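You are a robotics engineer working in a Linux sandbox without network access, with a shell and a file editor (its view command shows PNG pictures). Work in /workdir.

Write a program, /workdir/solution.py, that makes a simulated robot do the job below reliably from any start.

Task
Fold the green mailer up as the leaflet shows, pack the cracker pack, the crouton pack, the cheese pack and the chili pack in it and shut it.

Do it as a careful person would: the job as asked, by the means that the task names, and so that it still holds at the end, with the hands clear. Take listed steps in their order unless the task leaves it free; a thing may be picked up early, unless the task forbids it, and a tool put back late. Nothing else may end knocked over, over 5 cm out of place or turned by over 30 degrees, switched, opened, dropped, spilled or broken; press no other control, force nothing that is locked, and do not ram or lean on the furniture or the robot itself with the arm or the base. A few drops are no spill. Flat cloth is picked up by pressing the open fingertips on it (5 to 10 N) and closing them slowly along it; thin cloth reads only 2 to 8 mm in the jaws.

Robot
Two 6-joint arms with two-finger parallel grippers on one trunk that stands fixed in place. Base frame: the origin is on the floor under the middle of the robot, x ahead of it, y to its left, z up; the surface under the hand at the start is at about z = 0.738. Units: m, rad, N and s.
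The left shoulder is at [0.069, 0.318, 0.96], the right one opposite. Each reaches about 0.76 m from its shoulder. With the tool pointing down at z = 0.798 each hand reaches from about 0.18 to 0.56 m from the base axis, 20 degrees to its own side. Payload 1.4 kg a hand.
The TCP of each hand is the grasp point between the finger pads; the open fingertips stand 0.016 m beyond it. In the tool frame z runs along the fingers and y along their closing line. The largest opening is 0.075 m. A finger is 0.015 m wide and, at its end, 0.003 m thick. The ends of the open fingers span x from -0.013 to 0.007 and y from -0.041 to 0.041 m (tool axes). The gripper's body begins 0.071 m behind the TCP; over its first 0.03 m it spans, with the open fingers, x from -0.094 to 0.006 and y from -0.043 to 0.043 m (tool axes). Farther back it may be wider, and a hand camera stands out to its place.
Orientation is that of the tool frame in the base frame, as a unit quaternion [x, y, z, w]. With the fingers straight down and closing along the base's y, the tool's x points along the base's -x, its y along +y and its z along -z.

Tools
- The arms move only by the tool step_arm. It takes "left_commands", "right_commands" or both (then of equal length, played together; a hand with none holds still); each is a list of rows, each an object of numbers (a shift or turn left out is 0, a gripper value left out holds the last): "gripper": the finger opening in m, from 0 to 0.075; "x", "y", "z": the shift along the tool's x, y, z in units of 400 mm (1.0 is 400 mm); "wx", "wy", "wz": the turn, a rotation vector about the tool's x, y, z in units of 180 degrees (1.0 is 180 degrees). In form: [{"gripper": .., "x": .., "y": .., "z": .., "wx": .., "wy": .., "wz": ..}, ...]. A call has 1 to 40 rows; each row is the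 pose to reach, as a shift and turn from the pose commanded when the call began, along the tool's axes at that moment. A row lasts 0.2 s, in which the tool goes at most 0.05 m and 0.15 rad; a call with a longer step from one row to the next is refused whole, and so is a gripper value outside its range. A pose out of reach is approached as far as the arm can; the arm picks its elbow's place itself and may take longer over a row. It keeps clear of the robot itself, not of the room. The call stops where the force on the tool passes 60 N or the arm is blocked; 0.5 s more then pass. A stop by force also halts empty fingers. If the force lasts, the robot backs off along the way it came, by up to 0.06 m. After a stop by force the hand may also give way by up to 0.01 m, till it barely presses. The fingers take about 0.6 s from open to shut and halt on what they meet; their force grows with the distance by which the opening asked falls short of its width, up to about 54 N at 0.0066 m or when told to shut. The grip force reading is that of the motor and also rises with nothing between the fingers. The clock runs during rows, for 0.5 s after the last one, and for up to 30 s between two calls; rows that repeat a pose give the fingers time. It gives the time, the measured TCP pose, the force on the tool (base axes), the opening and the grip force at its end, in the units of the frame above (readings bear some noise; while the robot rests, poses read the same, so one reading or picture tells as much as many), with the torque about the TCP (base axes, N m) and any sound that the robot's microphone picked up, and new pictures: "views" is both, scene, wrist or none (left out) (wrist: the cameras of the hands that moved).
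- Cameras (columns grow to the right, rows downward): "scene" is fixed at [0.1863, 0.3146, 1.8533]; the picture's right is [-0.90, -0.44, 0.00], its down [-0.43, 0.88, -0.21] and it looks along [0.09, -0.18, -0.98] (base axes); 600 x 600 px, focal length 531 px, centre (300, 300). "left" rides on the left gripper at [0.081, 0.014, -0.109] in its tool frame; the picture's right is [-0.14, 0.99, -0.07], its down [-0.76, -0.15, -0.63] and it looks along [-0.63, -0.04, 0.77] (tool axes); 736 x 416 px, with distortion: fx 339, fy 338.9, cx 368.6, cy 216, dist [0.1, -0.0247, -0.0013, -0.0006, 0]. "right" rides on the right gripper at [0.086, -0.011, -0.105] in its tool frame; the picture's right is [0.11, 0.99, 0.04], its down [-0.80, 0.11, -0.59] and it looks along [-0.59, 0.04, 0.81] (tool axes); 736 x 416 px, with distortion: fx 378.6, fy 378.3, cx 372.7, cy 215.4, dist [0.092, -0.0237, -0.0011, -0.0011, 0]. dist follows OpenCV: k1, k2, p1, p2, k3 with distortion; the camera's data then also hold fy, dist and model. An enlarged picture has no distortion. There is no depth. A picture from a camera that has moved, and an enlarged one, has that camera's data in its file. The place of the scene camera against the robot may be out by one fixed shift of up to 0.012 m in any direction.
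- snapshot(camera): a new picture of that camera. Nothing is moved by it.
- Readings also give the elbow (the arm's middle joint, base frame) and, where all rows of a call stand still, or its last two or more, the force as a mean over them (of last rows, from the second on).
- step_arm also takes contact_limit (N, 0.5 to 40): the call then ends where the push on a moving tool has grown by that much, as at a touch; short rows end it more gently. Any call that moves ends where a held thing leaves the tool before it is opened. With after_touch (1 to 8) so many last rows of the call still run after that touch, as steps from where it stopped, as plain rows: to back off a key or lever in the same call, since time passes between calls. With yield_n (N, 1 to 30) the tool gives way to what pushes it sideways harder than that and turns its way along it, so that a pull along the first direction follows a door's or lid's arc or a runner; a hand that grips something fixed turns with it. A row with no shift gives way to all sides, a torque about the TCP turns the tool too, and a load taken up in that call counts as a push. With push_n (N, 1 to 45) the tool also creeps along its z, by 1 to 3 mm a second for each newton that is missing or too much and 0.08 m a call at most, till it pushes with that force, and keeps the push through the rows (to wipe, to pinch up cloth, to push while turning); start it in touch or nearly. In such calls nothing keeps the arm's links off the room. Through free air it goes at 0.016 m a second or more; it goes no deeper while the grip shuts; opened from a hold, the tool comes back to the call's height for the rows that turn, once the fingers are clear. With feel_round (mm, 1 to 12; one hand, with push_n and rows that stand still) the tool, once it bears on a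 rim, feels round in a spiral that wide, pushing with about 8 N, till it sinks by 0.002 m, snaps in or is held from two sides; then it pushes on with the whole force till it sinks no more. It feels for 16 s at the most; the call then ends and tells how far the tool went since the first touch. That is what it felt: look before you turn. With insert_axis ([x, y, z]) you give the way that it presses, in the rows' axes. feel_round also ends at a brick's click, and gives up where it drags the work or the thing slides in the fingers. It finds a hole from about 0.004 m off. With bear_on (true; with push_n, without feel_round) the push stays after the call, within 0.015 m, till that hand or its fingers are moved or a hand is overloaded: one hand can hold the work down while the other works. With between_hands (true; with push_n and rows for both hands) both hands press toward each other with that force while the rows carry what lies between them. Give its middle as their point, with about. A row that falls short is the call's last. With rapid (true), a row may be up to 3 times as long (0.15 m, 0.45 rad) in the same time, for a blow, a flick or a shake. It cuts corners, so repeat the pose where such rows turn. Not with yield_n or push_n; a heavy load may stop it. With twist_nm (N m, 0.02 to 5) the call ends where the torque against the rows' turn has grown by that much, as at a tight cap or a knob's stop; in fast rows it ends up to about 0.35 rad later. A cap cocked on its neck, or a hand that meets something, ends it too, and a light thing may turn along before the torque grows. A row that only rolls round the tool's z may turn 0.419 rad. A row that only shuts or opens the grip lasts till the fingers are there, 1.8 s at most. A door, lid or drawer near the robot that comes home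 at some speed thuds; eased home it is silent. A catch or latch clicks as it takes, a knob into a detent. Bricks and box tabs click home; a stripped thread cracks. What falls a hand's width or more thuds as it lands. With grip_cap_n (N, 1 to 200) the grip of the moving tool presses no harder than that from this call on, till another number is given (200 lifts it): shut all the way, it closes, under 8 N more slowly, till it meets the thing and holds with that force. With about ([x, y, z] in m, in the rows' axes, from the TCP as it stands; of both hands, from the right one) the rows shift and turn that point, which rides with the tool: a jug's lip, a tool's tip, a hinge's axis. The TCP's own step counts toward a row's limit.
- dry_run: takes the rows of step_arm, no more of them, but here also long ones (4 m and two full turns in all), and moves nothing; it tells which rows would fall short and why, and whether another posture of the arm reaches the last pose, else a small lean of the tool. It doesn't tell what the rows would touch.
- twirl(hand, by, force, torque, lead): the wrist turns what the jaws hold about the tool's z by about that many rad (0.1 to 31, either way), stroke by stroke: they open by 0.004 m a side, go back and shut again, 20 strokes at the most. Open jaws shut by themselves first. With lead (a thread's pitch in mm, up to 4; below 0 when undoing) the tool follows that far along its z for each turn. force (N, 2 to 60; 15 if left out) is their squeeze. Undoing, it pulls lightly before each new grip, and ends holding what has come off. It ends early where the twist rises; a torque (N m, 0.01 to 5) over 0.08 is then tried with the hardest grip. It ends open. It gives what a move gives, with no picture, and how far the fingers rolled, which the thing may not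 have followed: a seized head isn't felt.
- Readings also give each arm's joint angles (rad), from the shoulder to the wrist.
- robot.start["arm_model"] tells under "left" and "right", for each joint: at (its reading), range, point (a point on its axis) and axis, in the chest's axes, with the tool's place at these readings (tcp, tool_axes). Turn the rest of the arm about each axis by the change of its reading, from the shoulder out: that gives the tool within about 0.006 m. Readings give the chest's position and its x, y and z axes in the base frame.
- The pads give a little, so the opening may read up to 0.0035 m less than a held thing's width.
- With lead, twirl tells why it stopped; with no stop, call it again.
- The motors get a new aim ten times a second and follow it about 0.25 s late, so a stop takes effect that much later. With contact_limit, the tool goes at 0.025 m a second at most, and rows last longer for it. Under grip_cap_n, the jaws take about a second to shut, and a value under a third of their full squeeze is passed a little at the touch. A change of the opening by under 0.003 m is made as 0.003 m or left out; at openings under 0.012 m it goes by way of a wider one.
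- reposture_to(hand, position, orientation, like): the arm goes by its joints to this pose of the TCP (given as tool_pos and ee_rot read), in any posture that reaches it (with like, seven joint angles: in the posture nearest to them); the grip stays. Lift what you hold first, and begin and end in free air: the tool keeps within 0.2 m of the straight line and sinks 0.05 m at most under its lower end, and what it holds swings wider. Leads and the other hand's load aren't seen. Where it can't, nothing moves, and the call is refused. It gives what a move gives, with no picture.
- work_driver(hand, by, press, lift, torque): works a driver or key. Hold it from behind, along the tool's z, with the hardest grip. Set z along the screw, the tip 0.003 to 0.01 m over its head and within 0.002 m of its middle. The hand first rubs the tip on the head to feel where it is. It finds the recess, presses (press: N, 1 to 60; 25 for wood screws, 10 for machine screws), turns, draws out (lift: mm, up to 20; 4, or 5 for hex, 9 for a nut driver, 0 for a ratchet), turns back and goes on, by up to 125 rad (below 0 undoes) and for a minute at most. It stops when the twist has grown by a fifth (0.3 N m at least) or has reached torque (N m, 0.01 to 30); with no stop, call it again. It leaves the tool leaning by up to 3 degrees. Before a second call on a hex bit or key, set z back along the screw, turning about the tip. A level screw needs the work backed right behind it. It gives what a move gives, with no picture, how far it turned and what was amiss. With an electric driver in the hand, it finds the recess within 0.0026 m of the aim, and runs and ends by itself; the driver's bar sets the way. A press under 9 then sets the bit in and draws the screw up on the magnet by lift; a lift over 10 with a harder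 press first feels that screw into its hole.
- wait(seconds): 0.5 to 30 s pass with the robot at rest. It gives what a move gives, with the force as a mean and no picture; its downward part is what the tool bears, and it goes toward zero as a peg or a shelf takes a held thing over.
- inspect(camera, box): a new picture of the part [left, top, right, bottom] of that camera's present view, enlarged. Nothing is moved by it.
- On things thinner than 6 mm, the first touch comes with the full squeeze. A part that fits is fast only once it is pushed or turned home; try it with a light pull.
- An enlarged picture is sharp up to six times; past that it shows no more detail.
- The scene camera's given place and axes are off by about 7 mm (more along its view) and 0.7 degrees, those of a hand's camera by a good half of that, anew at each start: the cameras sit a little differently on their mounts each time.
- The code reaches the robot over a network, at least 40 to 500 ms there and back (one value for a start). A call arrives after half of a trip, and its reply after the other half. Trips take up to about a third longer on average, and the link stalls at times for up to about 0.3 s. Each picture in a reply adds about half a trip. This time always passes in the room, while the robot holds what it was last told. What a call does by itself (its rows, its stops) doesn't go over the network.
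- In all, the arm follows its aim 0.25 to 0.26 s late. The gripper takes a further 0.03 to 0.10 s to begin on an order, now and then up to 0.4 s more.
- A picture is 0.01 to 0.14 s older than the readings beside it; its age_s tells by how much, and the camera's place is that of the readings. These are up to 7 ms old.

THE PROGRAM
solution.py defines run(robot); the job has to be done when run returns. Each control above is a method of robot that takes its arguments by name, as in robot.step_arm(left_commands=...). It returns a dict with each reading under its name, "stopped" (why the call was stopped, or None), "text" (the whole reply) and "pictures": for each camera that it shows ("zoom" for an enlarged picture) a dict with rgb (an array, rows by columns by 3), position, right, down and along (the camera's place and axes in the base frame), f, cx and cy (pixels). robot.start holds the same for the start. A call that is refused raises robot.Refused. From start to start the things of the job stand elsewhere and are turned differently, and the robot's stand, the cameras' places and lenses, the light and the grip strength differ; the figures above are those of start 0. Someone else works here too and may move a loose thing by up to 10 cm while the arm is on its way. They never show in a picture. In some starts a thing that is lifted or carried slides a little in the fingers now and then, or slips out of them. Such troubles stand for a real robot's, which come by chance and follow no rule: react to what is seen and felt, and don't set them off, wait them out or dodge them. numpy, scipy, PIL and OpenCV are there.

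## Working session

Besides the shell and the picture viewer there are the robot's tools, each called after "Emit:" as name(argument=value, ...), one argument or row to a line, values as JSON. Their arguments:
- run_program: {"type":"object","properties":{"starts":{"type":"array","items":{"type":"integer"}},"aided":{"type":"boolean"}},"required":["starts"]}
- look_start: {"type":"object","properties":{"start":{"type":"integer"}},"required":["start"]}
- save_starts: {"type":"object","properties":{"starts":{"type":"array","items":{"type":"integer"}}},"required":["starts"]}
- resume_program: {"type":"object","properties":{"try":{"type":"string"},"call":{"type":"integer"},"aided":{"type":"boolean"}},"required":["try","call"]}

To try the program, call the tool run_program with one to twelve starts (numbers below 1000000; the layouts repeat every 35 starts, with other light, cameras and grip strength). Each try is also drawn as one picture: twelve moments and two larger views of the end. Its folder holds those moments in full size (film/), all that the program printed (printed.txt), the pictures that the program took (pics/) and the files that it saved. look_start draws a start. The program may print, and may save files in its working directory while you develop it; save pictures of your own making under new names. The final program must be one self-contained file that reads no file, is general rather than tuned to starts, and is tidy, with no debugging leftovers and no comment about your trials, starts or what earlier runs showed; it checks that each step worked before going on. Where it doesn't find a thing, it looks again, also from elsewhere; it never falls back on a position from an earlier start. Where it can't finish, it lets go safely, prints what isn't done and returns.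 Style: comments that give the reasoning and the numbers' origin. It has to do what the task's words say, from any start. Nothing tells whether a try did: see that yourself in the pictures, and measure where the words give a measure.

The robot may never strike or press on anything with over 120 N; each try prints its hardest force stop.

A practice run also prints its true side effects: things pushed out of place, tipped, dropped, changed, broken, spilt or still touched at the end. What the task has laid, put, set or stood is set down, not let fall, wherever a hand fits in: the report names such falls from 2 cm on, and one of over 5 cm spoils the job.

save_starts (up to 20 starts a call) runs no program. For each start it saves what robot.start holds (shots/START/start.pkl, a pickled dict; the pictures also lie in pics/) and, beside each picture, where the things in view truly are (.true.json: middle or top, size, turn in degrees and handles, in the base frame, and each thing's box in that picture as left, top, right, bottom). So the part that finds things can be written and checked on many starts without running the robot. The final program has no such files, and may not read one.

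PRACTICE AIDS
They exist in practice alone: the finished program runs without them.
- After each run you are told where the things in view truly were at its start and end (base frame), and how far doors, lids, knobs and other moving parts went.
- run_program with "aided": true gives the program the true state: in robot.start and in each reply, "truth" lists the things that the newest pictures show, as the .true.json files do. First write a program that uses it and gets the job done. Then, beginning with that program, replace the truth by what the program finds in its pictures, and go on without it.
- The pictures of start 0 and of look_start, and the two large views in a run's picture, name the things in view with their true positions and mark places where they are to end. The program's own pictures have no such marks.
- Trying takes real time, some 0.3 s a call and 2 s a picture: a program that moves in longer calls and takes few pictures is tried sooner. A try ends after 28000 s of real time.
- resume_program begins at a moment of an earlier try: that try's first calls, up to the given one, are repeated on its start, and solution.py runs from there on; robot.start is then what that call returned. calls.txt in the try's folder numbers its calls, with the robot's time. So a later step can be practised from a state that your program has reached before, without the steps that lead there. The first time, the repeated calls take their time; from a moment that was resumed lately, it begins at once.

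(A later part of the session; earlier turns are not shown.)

```bash
cd /workdir && cat src/c_setup.py
```

```text
# ---------------------------------------------------------------- getting ready

CAMERA = np.array([83.0, 0.0, -123.0])           # of a hand: tool axes, from the tip
SIGHT = 30.0       # the angle from the fingers' line at which it sees best between them
NOMINAL_TABLE = 738.0
WORK_X = 395       # of the middle of the floor: there the arms have most room for every fold
CHEST = 160        # how far the robot's chest reaches ahead
LEAST_X = 338      # any nearer, a hand hardly fits between the chest and the flat front wall
PACK_GRIP = 1.5    # ample for a thin carton of a few grams, which 10 N would crush
# The ways to hold a pack, the best first: how far the hand leans to its camera's side, and
# whether it grips the ends. Leaning farther, the camera or the fingers' slope meets the table.
ANY_HOLD = tuple(product((20, 10, 30, 0, 38, -15, 45, -28), (False, True)))


def plan_pushes(blank, goal, table, barred):
    """A few pushes on its edges that bring the flat blank to the goal: (point, way, poses).

    A fingertip slides on the board as easily as the board on the table, so it can't be dragged.
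    Pushed slowly, its middle (60 mm toward the lid) goes along the force, and it turns by the
    force's lever over the square of its radius of gyration (150 mm). Places are complex here."""
    def pose_of(thing):
        return complex(*thing.at(0, 60, 0)[:2]), np.exp(1j * np.radians(thing["yaw"]))

    def miss(place, spin):
        cramped = np.maximum(min(LEAST_X, goal["x"]) - (place - 60j * spin).real, 0)
        return np.hypot(abs(place - end), 170 * np.angle(spin / end_spin)) + 4 * cramped

    edges = [(233.8, 180), (233.8 + 50j, 180), (205 + 59.5j, -90), (205 - 59.5j, 90),
             (159.5 + 95j, 180), (159.5 - 95j, 180), (30 - 126.4j, 90), (85 - 126.4j, 90),
             (146 + 205j, 180), (87.7 + 278j, 180), (45 + 309.6j, -90)]
    edges += [(-np.conj(point), 180 - normal) for point, normal in edges]
    points, ways = np.array([(point - 60j, np.exp(1j * np.radians(normal + slant)))
                             for point, normal in edges for slant in (-14, 0, 14)
                             if all(abs(point - complex(*bar[:2])) > 1 for bar in barred)]).T[..., None]
    curl = (np.conj(points) * ways).imag / 150 ** 2 + 1e-9
    spins = np.exp(1j * curl * np.r_[0:40:8, 40:161:15] / abs(ways + 1j * curl * points))
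    shifts = ways * (spins - 1) / (1j * curl)
    hull = cv2.convexHull(np.float32(CORNERS[:, :2]))[:, 0] @ (1, 1j) - 60j
    ahead = np.exp(-1j * np.radians(table.yaw))
    (end, end_spin), start = pose_of(goal), pose_of(blank)
    # It may come up to the leaflet, as closely as the map tells, or stay as near as it is.
    limit = max(table.leaflet + CELL, ((start[0] + start[1] * hull) * ahead).real.max() + 1)
    beam, best = [(*start, [])], (miss(*start), [])
    for depth in range(1, 7):
        place, spin = np.array([state[:2] for state in beam]).T[..., None, None]
        place, spin = place + spin * shifts, spin * spins
        finger = place + spin * (points - 12 * ways)
        depth_of = (finger * ahead).real
        allowed = ((finger.real > CHEST + 70) & (depth_of < table.leaflet - 60)
                   & ((place * ahead).real > table.edge + 70)
                   & (((place[..., None] + spin[..., None] * hull) * ahead).real.max(-1) < limit))
        # All through a push, one arm reaches the finger's place, either on the table or off it.
        allowed = np.any([np.logical_and.accumulate(
            allowed & ground & (abs(abs(finger - shoulder) - 392) < 182), -1)
            for shoulder in (60 + 300j, 60 - 300j)
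            for ground in (depth_of > table.edge + 15, depth_of < table.edge - 35)], 0)
        misses = np.where(allowed, miss(place, spin), np.inf)
        misses[..., 0] = np.inf
        order = np.argsort(misses, None)[:np.isfinite(misses).sum()]
        if not len(order):
            break
        kinds = (np.round(place / 20) + 1000 * np.round(np.angle(spin) / 0.1)).flat[order]
        kept = order[np.sort(np.unique(kinds, return_index=True)[1])[:150]]
        beam = [(place[b, k, n], spin[b, k, n], beam[b][2] + [(k, place[b, k, :n + 1], spin[b, k, :n + 1])])
                for b, k, n in zip(*np.unravel_index(kept, misses.shape))]
        # One more push has to gain 7 mm, and a miss of 8 mm is as good as none.
        best = min(best, (max(miss(*beam[0][:2]), 8) + 7 * depth, beam[0][2]), key=lambda plan: plan[0])
    return [(np.array([points[k, 0].real, points[k, 0].imag + 60, 0]),
             np.array([ways[k, 0].real, ways[k, 0].imag, 0]),
             [blank.but(dict(x=p.real, y=p.imag, yaw=np.angle(s, deg=True)))
              for p, s in zip(places - 60j * turns, turns)]) for k, places, turns in best[1]]


class Bench:
    """The robot at its table: looking, calibrating, and moving the blank and the packs about."""

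    def __init__(self, robot):
        self.rig = Rig(robot)
        self.arms = self.rig.arms
        self.mailer = Mailer(x=400, z=NOMINAL_TABLE, yaw=-90)    # only where to look at first
        self.table, self.batches, self.packs = None, [], []
        self.goal = None               # the flat blank as it is to lie for folding
        self.load = None               # the hand that holds a pack, and the aim it took it up at

    def outlook(self, side, target=None, y=None):
        """The hand's place out of the way, from which its camera looks at the target."""
        target = self.mailer.at(0, 0, 30) if target is None else target
        camera = np.array([190.0, -265.0 * side if y is None else y, self.mailer["z"] + 310])
        ray = target - camera
        lean = np.clip(np.degrees(np.arctan2(np.hypot(*ray[:2]), -ray[2])) - SIGHT, 8, 60)
        axes = rz(np.clip(heading(ray), -80, 80)) @ ry(-lean) @ downward(180)
        return Aim(camera - axes @ CAMERA, axes, grip=75, swing=True, pace=40)

    def withdraw(self, target=None, sides=(LEFT, RIGHT)):
        self.rig.move({side: [self.outlook(side, target)] * 2 for side in sides})
        for side in sides:
            self.rig.anchor(side)

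    def lookout(self, side, bearing):
        """A high place from which the hand's camera sweeps the table at a bearing outward."""
        axes = rz(-side * bearing) @ downward(180)
        tip = self.arms[side].shoulder - 215 * axes[:, 0] + 20 * UP
        return Aim(tip, axes, grip=75, swing=True, pace=40)

    def locate_blank(self):
        """Finds the flat blank anew, with whichever camera shows it."""
        for side, bearing in ((0, 0), (LEFT, -35), (RIGHT, -35), (LEFT, 15), (RIGHT, 15)):
            if side:
                self.rig.move({side: [self.lookout(side, bearing)], -side: [self.lookout(-side, 15)]})
            view = self.rig.view(side) if side else self.rig.overview()
            blank = find_blank(view, self.mailer["z"])
            if blank:
                self.mailer = blank.fitted([view], STANCE)
                return
        raise Trouble("the flat mailer is nowhere to be seen")

    def sighting_places(self, side, count):
        """Places from which the hand's camera sees the blank, in postures far apart."""
        arm, dice, aims = self.arms[side], np.random.default_rng(len(self.batches)), []
        bearing = heading(self.mailer.at(0, 0, 0) - arm.shoulder)
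        for lean, tilt, roll, x, y, reach in dice.uniform((-10, -45, -95, -50, 0, 250),
                                                          (40, 45, 95, 50, 90, 420), (600, 6)):
            axes = rz(bearing) @ ry(-lean) @ rx(tilt) @ downward(180 + roll)
            ray = axes @ (-sin(SIGHT), 0, cos(SIGHT))
            camera = self.mailer.at(x, y, 0) - reach * ray
            aim = Aim(camera - axes @ CAMERA, axes, grip=75, swing=True, pace=40)
            wrist = aim.tip - axes @ WRIST_TO_TIP
            # Well over the table, and clear of the leaflet, the robot's chest and the other arm.
            if (ray[2] < -0.62 and aim.tip[2] > self.mailer["z"] + 90 and arm.margin(aim) > 0.1
                    and all(200 < p[0] < 580 and side * p[1] < 190 for p in (aim.tip, camera, wrist))):
                aims.append(aim)
        postures = np.array([arm.command(aim) for aim in aims]) * (2, 2, 1.5, 1.5, 1.5, 0.7)
        chosen = [0]
        while len(chosen) < count:
            chosen.append(np.linalg.norm(postures[:, None] - postures[chosen], axis=-1).min(1).argmax())
        return [aims[i] for i in sorted(chosen, key=lambda i: postures[i, 5])]

    def calibrate(self, count):
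        """Learns both arms' errors from pictures of the flat blank, which it also locates."""
        for _ in range(3):
            views = []
            for side in (LEFT, RIGHT):
                self.rig.go(-side, self.lookout(-side, 45))
                for aim in self.sighting_places(side, count) + [self.outlook(side)]:
                    self.rig.go(side, aim, aim)
                    views.append(self.rig.view(side))
            self.rig.go(RIGHT, self.lookout(RIGHT, 15))
            # The fits are made twice: the second starts so near that it can't go astray.
            for _ in range(2):
                sightings = [(view, sight_blank(view, self.mailer)) for view in views]
                batch = [(view, *seen) for view, seen in sightings if seen]
                if batch:
                    self.mailer = calibrate(list(self.arms.values()), self.batches + [batch])
            batch = [(view, place, axes) for view, place, axes in batch
                     if np.linalg.norm(self.mailer.local(view.position + view.axes @ place)) < 4]
            # They disagree if someone has moved the blank meanwhile.
            if len(batch) >= 0.8 * len(views):
                self.batches.append(batch)
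                return views
            self.locate_blank()
        raise Trouble("the hands' cameras don't agree on where the mailer lies")

    def survey(self):
        """Calibrates the arms and maps the table."""
        self.rig.move({side: [self.lookout(side, 15)] for side in self.arms})
        for side in self.arms:
            self.rig.anchor(side)
        self.locate_blank()
        self.table = Table(self.calibrate(7) + self.sweep(), self.mailer)
        self.packs = self.table.packs
        self.take_stock()

    def sweep(self):
        """Views of the whole table."""
        views = []
        for bearings in ((55, -45), (15, -10), (-25, 25)):
            self.rig.move({side: [self.lookout(side, bearing)] * 2
                           for side, bearing in zip((LEFT, RIGHT), bearings)})
            views += [self.rig.view(side) for side in self.arms]
        self.withdraw(np.array([550, 0, self.mailer["z"]]))
        return views + [self.rig.view(side) for side in self.arms] + [self.rig.overview()]

    # ------------------------------------------------------------ laying the blank out

    def workplace(self):
        """Where the blank is best folded: between the arms, its lid away from them."""
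        table, options = self.table, []
        for x in range(300, 530, 5):
            for y in range(-60, 61, 10):
                for yaw in range(-125, -54, 5):
                    blank = self.mailer.but(dict(x=x, y=y, yaw=yaw))
                    ahead = blank.at(0, 0, 0) @ table.ahead + CORNERS @ (table.ahead @ blank.axes)
                    # The blank keeps off the leaflet and the chest, and its walls lie on the
                    # table where they are held down.
                    gap = table.leaflet - ahead.max()
                    lacks = [-gap, (12 - gap) / 10, (LEAST_X - x) / 2]
                    lacks += [table.edge - blank.at(side * a, b, 0) @ table.ahead
                              for side in (LEFT, RIGHT) for a, b in ((0, -122), (100, -80), (235, 0))]
                    options.append((20 * np.maximum(lacks, 0).sum() + abs(x - WORK_X) + 1.5 * abs(y)
                                    + 6 * abs(yaw + 90), len(options), blank))
        return min(options)[2]

    def nudge_blank(self, point, way, poses):
        """Pushes the blank's edge at this point with a fingertip, so that it takes the poses."""
        def path(side, bearing, lean):
            aims = []
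            for pose, back in [(poses[0], 16)] + [(pose, 3) for pose in poses]:
                tip = pose.at(*(point - back * way))
                tip -= 12 * UP * (tip @ self.table.ahead < self.table.edge - 15)   # an overhang droops
                out = heading(tip - self.arms[side].shoulder)
                axes = rz(out) @ ry(-lean) @ rz(-out) @ pose.axes @ downward(heading(way) + bearing)
                aims.append(Aim(tip, axes, pose.axes @ way * 1.2 * bool(aims) - 2 * UP, pace=9))
            arm, body = self.arms[side], np.vstack(hand_shape(0, 0)[2:])
            nearest = min((aim.tip + body @ aim.axes.T)[:, 0].min() for aim in aims)
            room = min(arm.margin(*aims), (nearest - CHEST - 10) / 150, 0.15)
            digging = max(abs(arm.digging(aim, poses[0].axes @ way)) for aim in (aims[0], aims[-1]))
            return min(room, 5 * room) - 0.3 * digging ** 2 - abs(lean) / 600, side, aims

        # Any side of the fingers may lead but their sloping one, which would ride up.
        _, side, aims = max((path(side, bearing, lean) for side in self.arms for lean in range(-20, 21, 10)
                             for bearing in (90, -90, 45, -45, 0)), key=lambda option: option[0])
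        self.rig.go(-side, self.lookout(-side, 15))
        self.come_down(side, aims[0], aims[0])
        # Where the table comes sooner than expected, the fingers would bear on it too hard.
        early = max(self.arms[side].place()[0][2] - aims[0].tip[2] - 1.5, 0)
        aims = [aim.shifted(early * UP) for aim in aims]
        # Friction holds the tip back by 20 mm or so; it catches up as it is eased off the table.
        self.rig.go(side, *aims, aims[-1].shifted(9 * UP, pace=1.2))
        self.lift_off(side, 70 * UP)

    def come_down(self, side, *aims, height=90):
        """Brings the hand over the first aim, where the fingers take their opening, and on."""
        self.rig.go(side, aims[0].shifted(height * UP, force=0 * UP, swing=True, pace=40))
        self.rig.go(side, *[aims[0].shifted(10 * UP, force=0 * UP, pace=25)] * 2)
        self.rig.settle(side)
        return self.rig.go(side, *aims)

    def lift_off(self, side, by):
        """Takes the force off where the hand stands, so that it flicks nothing, and leaves."""
        arm = self.arms[side]
        eased = Aim(*arm.place(), grip=arm.aim.grip, pace=10)
        self.rig.go(side, eased, eased.shifted(by * 0.2), eased.shifted(by, pace=30))

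    def find_again(self):
        """Updates the flat blank's pose."""
        self.withdraw(self.mailer.at(0, 40, 0))
        views = [self.rig.view(side) for side in self.arms]
        guesses = [self.mailer] + [find_blank(view, self.mailer["z"]) for view in views]
        self.mailer = min((guess.fitted(views, STANCE) for guess in guesses if guess),
                          key=lambda blank: blank.mismatch(views))

    def lay_out(self):
        """Clears the workplace of packs and slides the blank there."""
        self.goal, barred = self.workplace(), []
        for _ in range(20):
            before, pushes = self.mailer, plan_pushes(self.mailer, self.goal, self.table, barred)
            if self.clear_way([pose for push in pushes for pose in push[2]] + [self.goal],
                              pushes[0][2] if pushes else [self.mailer]):
                self.find_again()
            elif pushes and len(barred) < 4:
                point, _, poses = pushes[0]
                self.nudge_blank(*pushes[0])
                self.find_again()
                # A push that comes to nothing isn't tried again.
                gone, meant = (np.linalg.norm(pose.at(*point) - before.at(*point))
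                               for pose in (self.mailer, poses[-1]))
                if gone < meant / 4:
                    barred.append(point)
            else:
                break
        self.calibrate(5)

    # ------------------------------------------------------------ handling the packs

    def in_tray(self, pack):
        x, y, _ = self.mailer.local(pack.at(0, 0, 0))
        return self.mailer["front wall"] > 0 and abs(x) < 110 and abs(y) < 70

    def grasps(self, pack, side, holds):
        """The aims for the best of these holds that the hand can take, its tips 5 mm off the ground.

        The jaws open 75 mm, so they clear the ends of a pack of up to 67."""
        def possible(aim):
            tips = [aim.tip + end * (aim.grip / 2 + 2) * aim.axes[:, 1] for end in (-1, 1)]
            return (self.arms[side].margin(aim, aim.shifted(60 * UP)) > 0.1
                    and (aim.tip + aim.axes @ CAMERA)[0] > CHEST + 40
                    and not any(self.mailer.in_way_of(aim.shifted(up * UP)) for up in (0, 40, 80))
                    and not any(other.covers(tip, 3) for tip in tips
                                for other in self.packs if other is not pack))

        for lean, endwise in holds:
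            opening = min(pack["length" if endwise else "width"] + 12, 75) if self.in_tray(pack) else 75
            aims = [pack.aim((0, 0, 5 + BOARD * self.in_tray(pack)),
                             rz(end + 90 * endwise) @ ry(lean) @ downward(0), grip=opening)
                    for end in (0, 180) if pack["length"] < 67 or not endwise or len(holds) == 1]
            if any(map(possible, aims)):
                return list(filter(possible, aims))
        return []

    def nearer_arm(self, pack):
        return LEFT if pack["y"] > 0 else RIGHT

    def reach_for(self, side, tip, **more):
        """An aim at this point with the fingers as steep as the arm's reach lets them be."""
        arm = self.arms[side]
        for lean in range(10, 66, 5):
            aim = Aim(tip, rz(heading(tip - arm.shoulder)) @ ry(-lean) @ downward(180 + side * 80), **more)
            if arm.margin(aim) > 0.05:
                break
        return aim

    def sight_pack(self, pack, side):
        """Updates the pack from the hand's present view; False if that doesn't show it."""
        others = [other for other in self.packs if other is not pack]
        found = packs_in(self.rig.view(side), pack["z"], [other for other in others if other["stowed"]])
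        found = [seen for seen in found if distance(seen, pack) < 160
                 and all(distance(seen, other) > 35 for other in others if not other["stowed"])]
        if found:
            seen = min(found, key=lambda seen: distance(seen, pack))
            # One that is partly hidden seems smaller, and may seem turned.
            if pack["whole"] and (pack["length"] > seen["length"] + 6 or pack["width"] > seen["width"] + 5):
                seen = dict(x=seen["x"], y=seen["y"], yaw=pack["yaw"] + wrap(
                    seen["yaw"] - pack["yaw"], 90 if seen["length"] < pack["width"] + 8 else 180))
            pack.update(seen, whole=pack["whole"] or seen["whole"])
        return bool(found)

    def stray_packs(self, known):
        """Searches the whole table for packs other than the known ones."""
        return [seen for seen in Table(self.sweep(), self.mailer).packs
                if distance(seen, self.mailer) > 85 and all(distance(seen, pack) > 45 for pack in known)]

    def approach(self, pack, side, holds):
        """Looks at the pack from over it, or else from farther off. False if it isn't seen."""
        if self.arms[-side].aim.tip[2] < pack["z"] + 150:
            self.withdraw(sides=[-side])
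        grasps = self.grasps(pack, side, holds) or self.grasps(pack, side, ANY_HOLD)
        # From a hand that leans far to its camera's side, the pack's top shows only its gloss.
        for aim in [aim for aim in grasps if aim.axes[2, 0] > -sin(25)] + [
                self.reach_for(side, pack.at(0, 0, PACK_HEIGHT), grip=75)]:
            over = aim.shifted(aim.axes @ (22, 0, -85))
            while self.mailer.in_way_of(over.shifted(-15 * UP)) or over.tip[2] < pack["z"] + 60:
                over = over.shifted(15 * UP)
            self.rig.go(side, replace(over, swing=True), over)
            if self.sight_pack(pack, side):
                return True
        self.withdraw(pack.at(0, 0, 0), [side])
        return self.sight_pack(pack, side)

    def shove(self, pack, side):
        """Slides a pack that can't be gripped where it lies toward free table in easy reach."""
        arm, options = self.arms[side], []
        for bearing in range(0, 360, 30):
            # The leaning fingers are laid over its edge, which they hook.
            way = pack.axes @ rz(bearing)[:, 0]
            rim = min(np.array([pack["length"], pack["width"]]) / 2 / np.abs(way @ pack.axes + 1e-6)[:2])
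            hook = pack.at(0, 0, PACK_HEIGHT - 6) - (rim + 14) * way
            aims = [self.reach_for(side, hook + 30 * UP, swing=True, pace=20),
                    self.reach_for(side, hook, force=-1.5 * UP, pace=6),
                    self.reach_for(side, hook + 90 * way, force=way - 1.5 * UP, pace=8)]
            spots = pack.at(0, 0, 0) + np.outer((25, 50, 75), way)
            lacks = [45 - self.table.clearance([self.mailer], spots), 50 - self.table.room(spots)]
            lacks += [2 * (95 - np.linalg.norm(spots - other.at(0, 0, 0), axis=1))
                      for other in self.packs if other is not pack]
            cost = (np.linalg.norm((spots[-1] - arm.shoulder)[:2] - (360, 0))
                    + 2 * np.maximum(lacks, 0).sum() + 1000 * max(-arm.margin(*aims), 0)
                    + 500 * sum(map(self.mailer.in_way_of, aims)))
            options.append((cost, bearing, aims))
        self.rig.go(side, *min(options)[2])
        self.lift_off(side, 70 * UP)

    def clasp(self, side, span):
        """Closes the jaws on a pack of about this span; tells whether they found it.

        They move by 3 mm at the least, which may add 10 N whatever their cap. So they open and
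        close in turn, a little farther each time, till they feel the pack. Only without a cap do
        they stop at the millimetre nearest to what is asked."""
        arm = self.arms[side]
        for size in np.arange(min(span + 4, 71), span - 10, -0.5):
            for opening in (size + 4, size):
                self.rig.go(side, *[replace(arm.aim, grip=opening)] * 3, grip_cap_n=200)
            if arm.squeeze > PACK_GRIP:
                return True
        return False

    def holds(self, side):
        return self.arms[side].squeeze > PACK_GRIP / 3

    def pick(self, pack, holds=ANY_HOLD):
        """Takes the pack up; returns the hand's side, and its aim in the pack's own frame."""
        for _ in range(16):
            side, before = self.nearer_arm(pack), copy(pack)
            arm = self.arms[side]
            if not self.approach(pack, side, holds):
                strays = self.stray_packs([other for other in self.packs if other is not pack])
                if not strays:
                    raise Trouble("a pack is no longer to be seen")
                found = min(strays, key=lambda seen: distance(seen, pack))
                pack.update({name: found[name] for name in STANCE})
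                continue
            if distance(pack, before) > 15 or abs(wrap(pack["yaw"] - before["yaw"], 180)) > 15:
                continue
            grasps = self.grasps(pack, side, holds)
            if not grasps:
                if self.grasps(pack, side, ANY_HOLD):
                    self.set_aside(pack, [self.mailer])
                elif self.in_tray(pack):
                    break
                else:
                    self.shove(pack, side)
                continue
            grasp = max(grasps, key=lambda aim: np.trace(aim.axes.T @ arm.aim.axes))
            hold = Aim(pack.local(grasp.tip), pack.axes.T @ grasp.axes)
            self.rig.go(side, grasp.shifted(60 * UP, swing=True), *[grasp.shifted(24 * UP, pace=20)] * 2)
            self.rig.settle(side)
            self.rig.go(side, replace(grasp, pace=10), grasp)
            # A finger that has come down on the pack stands 12 mm too high. One that bears on the
            # ground is eased, or its friction would be taken for the pack.
            lag = arm.place()[0][2] - grasp.tip[2]
            if 2 < lag < 8:
                self.rig.go(side, grasp.shifted(lag * UP))
            if lag < 8 and self.clasp(side, np.abs(hold.axes[:2, 1]) @ (pack["length"], pack["width"])):
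                self.load, arm.lost_at = (side, arm.aim), None
                if self.carry(pack, side, arm.aim.shifted(15 * UP, pace=15)):
                    return side, hold
            self.rig.go(side, *[replace(arm.aim, grip=grasp.grip)] * 2, grasp.shifted(45 * UP))
        raise Trouble("a pack won't be picked up")

    def carry(self, pack, side, *aims):
        """Leads the held pack along. False if it slips out; it is then to be sought there."""
        arm = self.arms[side]
        self.rig.go(side, *[replace(aim, grip=arm.aim.grip) for aim in aims])
        if not self.holds(side):
            pack["x"], pack["y"], _ = arm.place()[0] if arm.lost_at is None else arm.lost_at
            self.load = None
        return self.holds(side)

    def set_down(self, side, aim, opening, height=8):
        """Lowers the held pack toward this aim till it bears on something, and lets go.

        A free hand lags by up to 3 mm; 5 mm of lag are about 1 N more on the pack."""
        arm = self.arms[side]
        for up in range(height, -9, -4):
            self.rig.go(side, aim.shifted(up * UP, grip=arm.aim.grip, pace=12))
            if arm.place()[0][2] > arm.aim.tip[2] + 5:
                break
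        self.rig.go(side, arm.aim.shifted(3 * UP, grip=opening))
        self.load = None
        self.rig.go(side, arm.aim, arm.aim.shifted(32 * UP, pace=10))

    def set_aside(self, pack, route):
        """Moves the pack to free table in easy reach, well off these poses of the mailer."""
        side, hold = self.pick(pack)
        arm, grid = self.arms[side], self.table.grid
        reach = np.linalg.norm((grid - arm.shoulder)[..., :2], axis=-1)
        lacks = [(120 - self.table.clearance(route, grid)) / 2, 60 - self.table.room(grid),
                 reach - 500, 290 - reach, 320 - grid[..., 0]]
        lacks += [110 - np.linalg.norm(grid - other.at(0, 0, 0), axis=-1)
                  for other in self.packs if other is not pack]
        remote = np.linalg.norm(grid[..., :2] - (420, -330 * side), axis=-1)
        spots = grid.reshape(-1, 3)[np.argsort(40 * np.maximum(lacks, 0).sum(0) + remote, None)]
        # It is carried over the other packs, and over the tray's walls if it lay near them.
        height = 85 if self.mailer["front wall"] and distance(pack, self.mailer) < 200 else 35
        for spot, roll in product(spots[:3000], (0, 40, -40, 80, -80)):
            pack.update(x=spot[0], y=spot[1],
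                        yaw=heading(arm.shoulder - spot) + roll - heading(hold.axes[:, 0]))
            aim = pack.aim(hold.tip, hold.axes)
            if arm.margin(aim, aim.shifted(90 * UP)) > 0.15:
                break
        pack["moves"] += 1
        if self.carry(pack, side, self.load[1].shifted(height * UP),
                      aim.shifted(height * UP, swing=True, pace=25), aim.shifted(20 * UP)):
            self.set_down(side, aim, 75)
        self.rig.go(side, aim.shifted(90 * UP, grip=75))

    def take_stock(self):
        """Looks at each pack from near, which tells its size and that it is one."""
        for _ in range(3):
            for pack in [pack for pack in self.packs if not pack["sure"]]:
                side = self.nearer_arm(pack)
                for _ in range(3):
                    pack["sure"] = self.approach(pack, side, ANY_HOLD)
                    if pack["whole"] or not pack["sure"]:
                        break
                self.withdraw(sides=[side])
            self.packs = [pack for pack in self.packs if pack["sure"]]
            if len(self.packs) == 4:
                return
            self.packs += self.stray_packs(self.packs)
        raise Trouble("there aren't four packs to be seen")

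    def clear_way(self, route, next_poses):
        """Sets the packs that lie near the blank's next poses aside, off all its route.

        Tells whether there were any."""
        near = [pack for pack in self.packs
                if pack["moves"] < 3 and self.table.clearance(next_poses, pack.at(0, 0, 0)) < 75]
        for pack in sorted(near, key=lambda pack: pack["x"]):
            self.set_aside(pack, route)
        return bool(near)
```

```bash
cd /workdir; cat dev/e82.py; cat runs/092_start11/log.txt | cut -c1-400 | head -30
```

```text
def main(job):
    from collections import Counter
    dice=np.random.default_rng(1)
    def J(w,cap,n=3):
        r=PX.step_arm(**{s+'_commands':[dict(gripper=min(w,75)/1000)]*n for s in('left','right')},grip_cap_n=cap);return np.array([[1000*r[s+'_width'],r[s+'_grasp_force']] for s in('left','right')]).T
    for cap,back,n in((2,5.5,3),(2,3.6,3),(2,2.5,3),(9,3.6,3),(200,3.6,3),(200,5.5,3),(1,5.5,3),(2,5.5,1)):
        E=[];Fs=[]
        for size in np.arange(58,46,-.3):
            J(size+back,cap,n);w,F=J(size,cap,n);E.append(w-size);Fs.append(F)
        E=np.array(E)
        log(cap,back,n,'Fmax',np.max(Fs),[sorted((float(a),b) for a,b in Counter(np.round(e*4)/4).items()) for e in E.T])
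        D=np.minimum.accumulate(E+np.arange(58,46,-.3)[:,None]);log('    jumps',np.sort(-np.diff(D,axis=0).ravel())[::-1][:8].round(2).tolist())
2 5.5 3 Fmax 0.2 [[(-2.0, 4), (-1.75, 3), (-1.5, 3), (-1.25, 3), (-1.0, 5), (-0.75, 6), (-0.5, 8), (-0.25, 4), (-0.0, 4)], [(-2.0, 3), (-1.75, 1), (-1.5, 2), (-1.25, 2), (-1.0, 5), (-0.75, 5), (-0.5, 9), (-0.25, 6), (-0.0, 7)]]
    jumps [2.2, 1.9, 1.6, 1.2, 1.2, 1.2, 1.0, 1.0]
2 3.6 3 Fmax 0.2 [[(-2.25, 2), (-2.0, 8), (-1.75, 2), (-1.5, 2), (-0.75, 1), (-0.5, 2), (-0.25, 1), (0.0, 4), (0.25, 4), (0.5, 8), (0.75, 4), (1.0, 2)], [(-2.25, 1), (-2.0, 8), (-1.75, 2), (-1.0, 1), (-0.75, 1), (-0.25, 2), (0.0, 4), (0.25, 5), (0.5, 11), (0.75, 4), (1.0, 1)]]
    jumps [3.1, 3.1, 2.0, 1.9, 1.2, 1.2, 1.0, 1.0]
2 2.5 3 Fmax 2.6 [[(-2.25, 1), (-2.0, 1), (-1.75, 4), (-1.5, 1), (-1.0, 2), (-0.75, 1), (-0.5, 8), (-0.25, 5), (-0.0, 5), (0.25, 5), (0.5, 5), (0.75, 2)], [(-2.0, 1), (-1.75, 1), (-1.5, 1), (-1.0, 3), (-0.75, 3), (-0.5, 9), (-0.25, 7), (-0.0, 9), (0.25, 2), (0.5, 3), (0.75, 1)]]
    jumps [3.1, 2.9, 2.1, 1.7, 1.5, 1.2, 1.0, 1.0]
9 3.6 3 Fmax 0.2 [[(-1.0, 4), (-0.75, 1), (-0.25, 1), (0.0, 2), (0.25, 3), (0.5, 7), (0.75, 4), (1.0, 6), (1.25, 6), (1.5, 4), (1.75, 2)], [(-1.25, 2), (-1.0, 4), (-0.5, 1), (-0.25, 2), (0.0, 2), (0.25, 4), (0.5, 5), (1.0, 6), (1.25, 6), (1.5, 6), (1.75, 2)]]
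    jumps [3.2, 3.1, 2.9, 2.8, 2.2, 2.2, 2.2, 1.9]
200 3.6 3 Fmax 0.2 [[(-0.5, 4), (-0.25, 8), (0.0, 12), (0.25, 8), (0.5, 8)], [(-0.5, 6), (-0.25, 10), (-0.0, 12), (0.25, 8), (0.5, 4)]]
    jumps [1.2, 1.2, 1.2, 1.2, 1.0, 1.0, 1.0, 1.0]
200 5.5 3 Fmax 0.2 [[(-0.5, 4), (-0.25, 8), (0.0, 12), (0.25, 8), (0.5, 8)], [(-0.5, 6), (-0.25, 10), (-0.0, 12), (0.25, 8), (0.5, 4)]]
    jumps [1.2, 1.2, 1.2, 1.2, 1.0, 1.0, 1.0, 1.0]
1 5.5 3 Fmax 0.2 [[(-2.0, 1), (-1.75, 3), (-1.5, 3), (-1.25, 3), (-1.0, 6), (-0.75, 5), (-0.5, 9), (-0.25, 6), (-0.0, 4)], [(-1.75, 3), (-1.5, 5), (-1.25, 2), (-1.0, 6), (-0.75, 6), (-0.5, 7), (-0.25, 6), (-0.0, 5)]]
    jumps [2.2, 1.2, 1.2, 1.2, 1.2, 1.0, 1.0, 1.0]
2 5.5 1 Fmax 0.2 [[(-2.0, 3), (-1.75, 3), (-1.5, 5), (-1.25, 3), (-1.0, 4), (-0.75, 4), (-0.5, 8), (-0.25, 7), (-0.0, 3)], [(-1.75, 3), (-1.5, 4), (-1.25, 1), (-1.0, 6), (-0.75, 4), (-0.5, 7), (-0.25, 10), (-0.0, 4), (0.25, 1)]]
    jumps [1.7, 1.2, 1.2, 1.2, 1.2, 1.0, 1.0, 1.0]
real 515 cpu 1 MB 102
```

```bash
cd /workdir && cat src/f_shut.py
```

```text
# ---------------------------------------------------------------- shutting

RIM = 66.0                             # the height of the tray's walls
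HINGE = Crease((0, 64, 64.6), UP, 184, np.array([0.0, -1.0, 0.0]))      # of the lid
SHUT_X = 460       # any nearer, the hands that turn the lid would bring their cameras to the chest


def flap_edge(lid, flap):
    """The middle of the tuck flap's free edge at these angles."""
    return HINGE.at(lid, 124.6) + 58 * HINGE.along(lid + flap)


def flat_on(lean):
    """Axes of the left hand that turn its fingers' flat side to the tray, leaning off it."""
    return rx(lean) @ ry(-35) @ downward(180)


class Closer(Packer):
    """Shuts the lid with its wings and its tuck flap inside. The right hand holds the mailer,
    and the left one works near it, or the mailer would swivel."""

    def side_views(self, sides):
        """Views in which the lid and its flap show in profile."""
        def beside(side):
            return self.mailer.aim((200 * side, -80, 150), ry(25 * side) @ downward(90 * side - 90),
                                   grip=75, swing=True, pace=40)

        self.rig.move({side: [beside(side)] * 2 for side in sides})
        return [self.rig.view(side) for side in sides]

    def wing_aim(self, side, wing, lid, press=0, **more):
        """The aim that grips a wing by its corner. The hand stands 38 degrees off the crease, which
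        its sloping side must not cross, and leans 77 at most, or its camera meets the table."""
        folded = rx(lid) @ rz(-side * wing)
        axes = folded @ ry(min(38, 77 - lid) * side) @ downward(90 * side - 90)
        tip = HINGE.centre + (92.2 * side, 0, 0) + folded @ (40 * side, 0, 90) + axes @ (3, 0, 10)
        return self.mailer.aim(tip, axes, -press * UP, pace=6, **more)

    def take_wing(self, side):
        name = SIDE_NAME[side] + " lid wing"
        self.grip(side, lambda: self.wing_aim(side, self.mailer[name], self.mailer["lid"]),
                  lid=(0, 40), **{name: (0, 90)})
        return self.mailer[name]

    def leave_wing(self, side):
        eased = Aim(*self.arms[side].place(), pace=8)
        self.rig.go(side, eased, replace(eased, grip=20))
        self.rig.go(side, *[eased.shifted(self.mailer.axes @ by, grip=20) for by in (
            (0, -32, 10), (50 * side, -32, 15), (110 * side, -20, 70))])

    def wings_in(self):
        """Both hands fold the wings and by them bring the lid half down, where they enter the
        tray. The right one stays, as the lid would spring up again."""
        def both(*rows, **options):
            self.rig.move({side: [self.wing_aim(side, max(wing, start[side]), *row) for wing, *row in rows]
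                           for side in self.arms}, **options)

        self.square_up(20)
        for _ in range(3):
            start = {side: self.take_wing(side) for side in (RIGHT, LEFT)}
            # It is lifted a little on the way to its place; dragged by its lid, it would tip over.
            both(*[(wing, 0, 0.5) for wing in np.linspace(0, 95, 9)], (95, 0, -4), (95, 0, -4))
            self.mailer.update({"left lid wing": 89, "right lid wing": 89}, **self.square(SHUT_X))
            both(*[(95, 0, -4)] * 3, (95, 0, 0), (95, 10, 2), (95, 20, 2), (95, 30, 3))
            # For the last of the way the grip is light, so that the wings can turn in it.
            both((95, 30, 3), (94, 40, 4), *[(92, 52, 5)] * 10, grip_cap_n=5)
            self.pinch(RIGHT)
            self.leave_wing(LEFT)
            self.look([LEFT], earlier=self.side_views([LEFT]), lid=(0, 70))
            # A wing that comes down on a wall stops the lid before 30 degrees.
            if self.mailer["lid"] > 36:
                return
            self.leave_wing(RIGHT)
            self.look(lid=(0, 40), left_lid_wing=(30, 90), right_lid_wing=(30, 90))
        raise Trouble("the lid's wings won't enter the tray")

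    def lid_aim(self, lid, press, x=60):
        """The right fingertips bear on the lid. Pushing straight down they would slide off it,
        and square to it they would shove the mailer away; so they push in between."""
        return self.mailer.aim(HINGE.at(lid, 98, 2) + (x, 0, 0), ry(40) @ downward(-90),
                               press * HINGE.along(150 + lid / 3), pace=5)

    def lower_lid(self):
        """Half open, the lid is too steep to be pressed on. So the left hand draws it down by
        its flap, and only then hands it over to the right fingertips."""
        def aim(lid, press=0):
            slope = lid - max(lid - 46, 0) * 0.3      # a flap bent ahead would tip the mailer
            tip = HINGE.at(lid, 124.6) + 30 * HINGE.along(slope) + (-45, 0, 0)
            return self.mailer.aim(tip, rx(slope) @ ry(-25) @ downward(180), -press * UP, pace=6)

        self.grip(LEFT, lambda: aim(self.mailer["lid"] - 2), 52, lid=(30, 70))
        self.leave_wing(RIGHT)
        self.rig.go(LEFT, *[aim(lid, 3) for lid in np.linspace(self.mailer["lid"], 70, 4)])
        self.look([RIGHT], lid=(50, 85))
        self.come_down(RIGHT, *[self.lid_aim(self.mailer["lid"] - 2, f) for f in (0, 3, 3)], height=75)
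        loose = Aim(*self.arms[LEFT].place(), pace=10)
        self.rig.go(LEFT, loose, replace(loose, grip=50), loose.shifted(-52 * loose.axes[:, 2], grip=50),
                    loose.shifted(self.mailer.axes @ (-100, -45, 60), grip=50, pace=25))

    def bend_flap(self):
        """The right hand presses the lid home, and the left one bends the flap down over the
        front wall, which breaks its crease."""
        def aim(angle, share=1.3):      # an unbroken crease takes more than it yields at
            return self.mailer.aim(edge.at(angle, 40, 4), flat_on(10), share * edge.push(angle, 40), pace=6)

        edge = Crease((35, -65.5, 64), (0, -1, 0), 175, -UP)
        self.rig.go(RIGHT, *[self.lid_aim(a, 4) for a in np.linspace(self.mailer["lid"], 88, 4)],
                    *[self.lid_aim(90, 20)] * 3)
        self.look([LEFT], lid=(60, 92))
        self.come_down(LEFT, aim(-18), height=60)
        self.braced(LEFT, *map(aim, np.linspace(0, 60, 6)), aim(60), aim(60), aim(40, 0.4), aim(0))
        self.rig.go(LEFT, aim(-18).shifted(self.mailer.axes @ (-80, -40, 70), pace=20))
        self.withdraw(sides=[LEFT])
        self.rig.go(RIGHT, self.lid_aim(88, 3), self.lid_aim(72, 1), self.lid_aim(55, 0))
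        self.let_go(RIGHT)

    def flap_seen(self, sides=(LEFT, RIGHT)):
        """Where the flap's edge is."""
        self.measure(self.side_views(sides), lid=(35, 95), tuck_flap=(4, 112))
        return flap_edge(self.mailer["lid"], self.mailer["tuck flap"])

    def raise_lid(self):
        """Lifts the lid by the flap's edge, which leans on the side of the left fingers."""
        def aim(lid, push, back=0):
            _, y, z = flap_edge(lid, self.mailer["tuck flap"])
            return self.mailer.aim((38, y + 2 - back, max(z - 24, 10)), flat_on(30),
                                   (0, push, push / 2), pace=6)

        lids = [lid for lid in np.arange(self.mailer["lid"], 40, -2)
                if flap_edge(lid, self.mailer["tuck flap"])[2] < 128]
        self.come_down(LEFT, aim(lids[0], 0, 42), height=90)
        self.braced(LEFT, aim(lids[0], 0, 6), *map(aim, lids, np.linspace(2.5, 1, len(lids))))
        self.lift_off(LEFT, self.mailer.axes @ (-60, -55, 60))

    def shoehorn(self):
        """Folds the flap under by its edge, with the side of the left fingers, and sets these just
        inside the front wall, where they will guide it down."""
        def aim(y, z, lean, push, lift=0.0):
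            return self.mailer.aim((38, y, z), flat_on(lean), (0, push, lift), pace=5)

        _, y, z = flap_edge(self.mailer["lid"], self.mailer["tuck flap"]) - (0, 4, 16)
        self.come_down(LEFT, aim(y - 18, z, 0, 0), height=70)
        # The crease yields at 3.7 N square to the flap's edge; end on, it takes more at first.
        push = 3.4
        self.braced(LEFT, aim(y, z, 0, 2), aim(y + 8, z - 2, 0, 5.5, -1), aim(-78, 82, 10, 4.2))
        for _ in range(4):
            self.braced(LEFT, *[aim(-50, 78, 17, push, 0.3)] * 2)
            lag = -50 - self.mailer.local(self.arms[LEFT].place()[0])[1]
            if lag < 2.5:
                break
            push += min(0.25 * lag, 2)
        self.braced(LEFT, aim(-50, 60, 17, push, -0.5), *[aim(-51, 48, 17, push - 1, -1.5)] * 2,
                    *[aim(-55, 48, 22, 0, -1)] * 3)
        self.lift_off(RIGHT, self.mailer.axes @ (40, 0, 100))

    def tuck_in(self, edge):
        rim = self.mailer.aim((99, 0, RIM), ry(40) @ downward(-90), pace=10)
        self.rig.go(RIGHT, rim.shifted(rim.axes @ (0, 0, -70), swing=True, pace=40))
        self.come_down(RIGHT, *[replace(rim, force=-f * UP) for f in (0, 3, 25)], height=12)
        # The lid has to rise as the flap is pushed under it. For that the flap's edge must stand
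        # 35 mm higher than the lid's crease, and the wings' friction may keep it lower.
        for _ in range(3):
            if edge[2] < 100:
                self.raise_lid()
                edge = self.flap_seen([LEFT])
        self.shoehorn()
        # At 72 degrees the flap is 20 mm down in the tray, and the fingers must make room.
        self.come_down(RIGHT, *[self.lid_aim(*row) for row in (
            (56, 0), (62, 4), (68, 6), (72, 7), (72, 7))], height=45)
        # The fingertip lags by up to 10 degrees, and by more if the flap has caught on something.
        # Then the hands ease off first, or they would swivel the mailer as it comes free.
        entered = HINGE.angle_of(self.mailer.local(self.arms[RIGHT].place()[0])) > 58
        if not entered:
            self.rig.move({side: [Aim(*self.arms[side].place(), -press * UP, pace=6)]
                           for side, press in ((LEFT, 0), (RIGHT, 5))})
        horn = self.arms[LEFT].aim
        self.rig.go(LEFT, horn.shifted(self.mailer.axes @ (0, -12, 40), force=2 * UP),
                    horn.shifted(self.mailer.axes @ (-70, -35, 90), pace=25))
        if entered:
            self.rig.go(RIGHT, self.lid_aim(82, 7), *[self.lid_aim(90, 9)] * 3)
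        self.let_go(RIGHT)

    def shut(self):
        self.wings_in()
        self.lower_lid()
        self.bend_flap()
        pressed = False
        for _ in range(7):
            edge = self.flap_seen()
            if edge[1] < -72 or edge[2] > RIM - 10:         # not in the tray
                self.tuck_in(edge)
                pressed = False
            elif pressed and self.mailer["lid"] > 87:
                self.withdraw()
                return
            else:
                self.come_down(RIGHT, *[self.lid_aim(a, f, 0) for a, f in (
                    (78, 0), (88, 4), (90, 15), (90, 15))], height=50)
                self.let_go(RIGHT)
                pressed = True
        raise Trouble("the lid won't stay shut")


# ---------------------------------------------------------------- the job

class Job(Closer):
    def steps(self):
        return [("finding the mailer and the packs", self.survey),
                ("laying the mailer out", self.lay_out),
                ("folding the mailer up", self.fold_tray),
                ("packing the four packs", self.pack_up),
                ("shutting the lid", self.shut)]

    def give_up(self):
        """Puts back what is held and takes the hands away, as far as they can still be moved."""
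        for side, arm in self.arms.items():
            with suppress(Trouble, self.rig.robot.Refused):
                if self.load and self.load[0] == side:
                    home = self.load[1]
                    self.rig.go(side, arm.aim.shifted(80 * UP), home.shifted(80 * UP, swing=True))
                    self.set_down(side, home, 75)
                self.let_go(side)


def run(robot):
    job = Job(robot)
    steps = job.steps()
    for done, (_, step) in enumerate(steps):
        try:
            step()
        except (Trouble, robot.Refused) as trouble:
            job.give_up()
            print(f"Stopped, as {trouble}. Not done: {', '.join(what for what, _ in steps[done:])}.")
            return
    print("The mailer is folded, packed and shut.")
```

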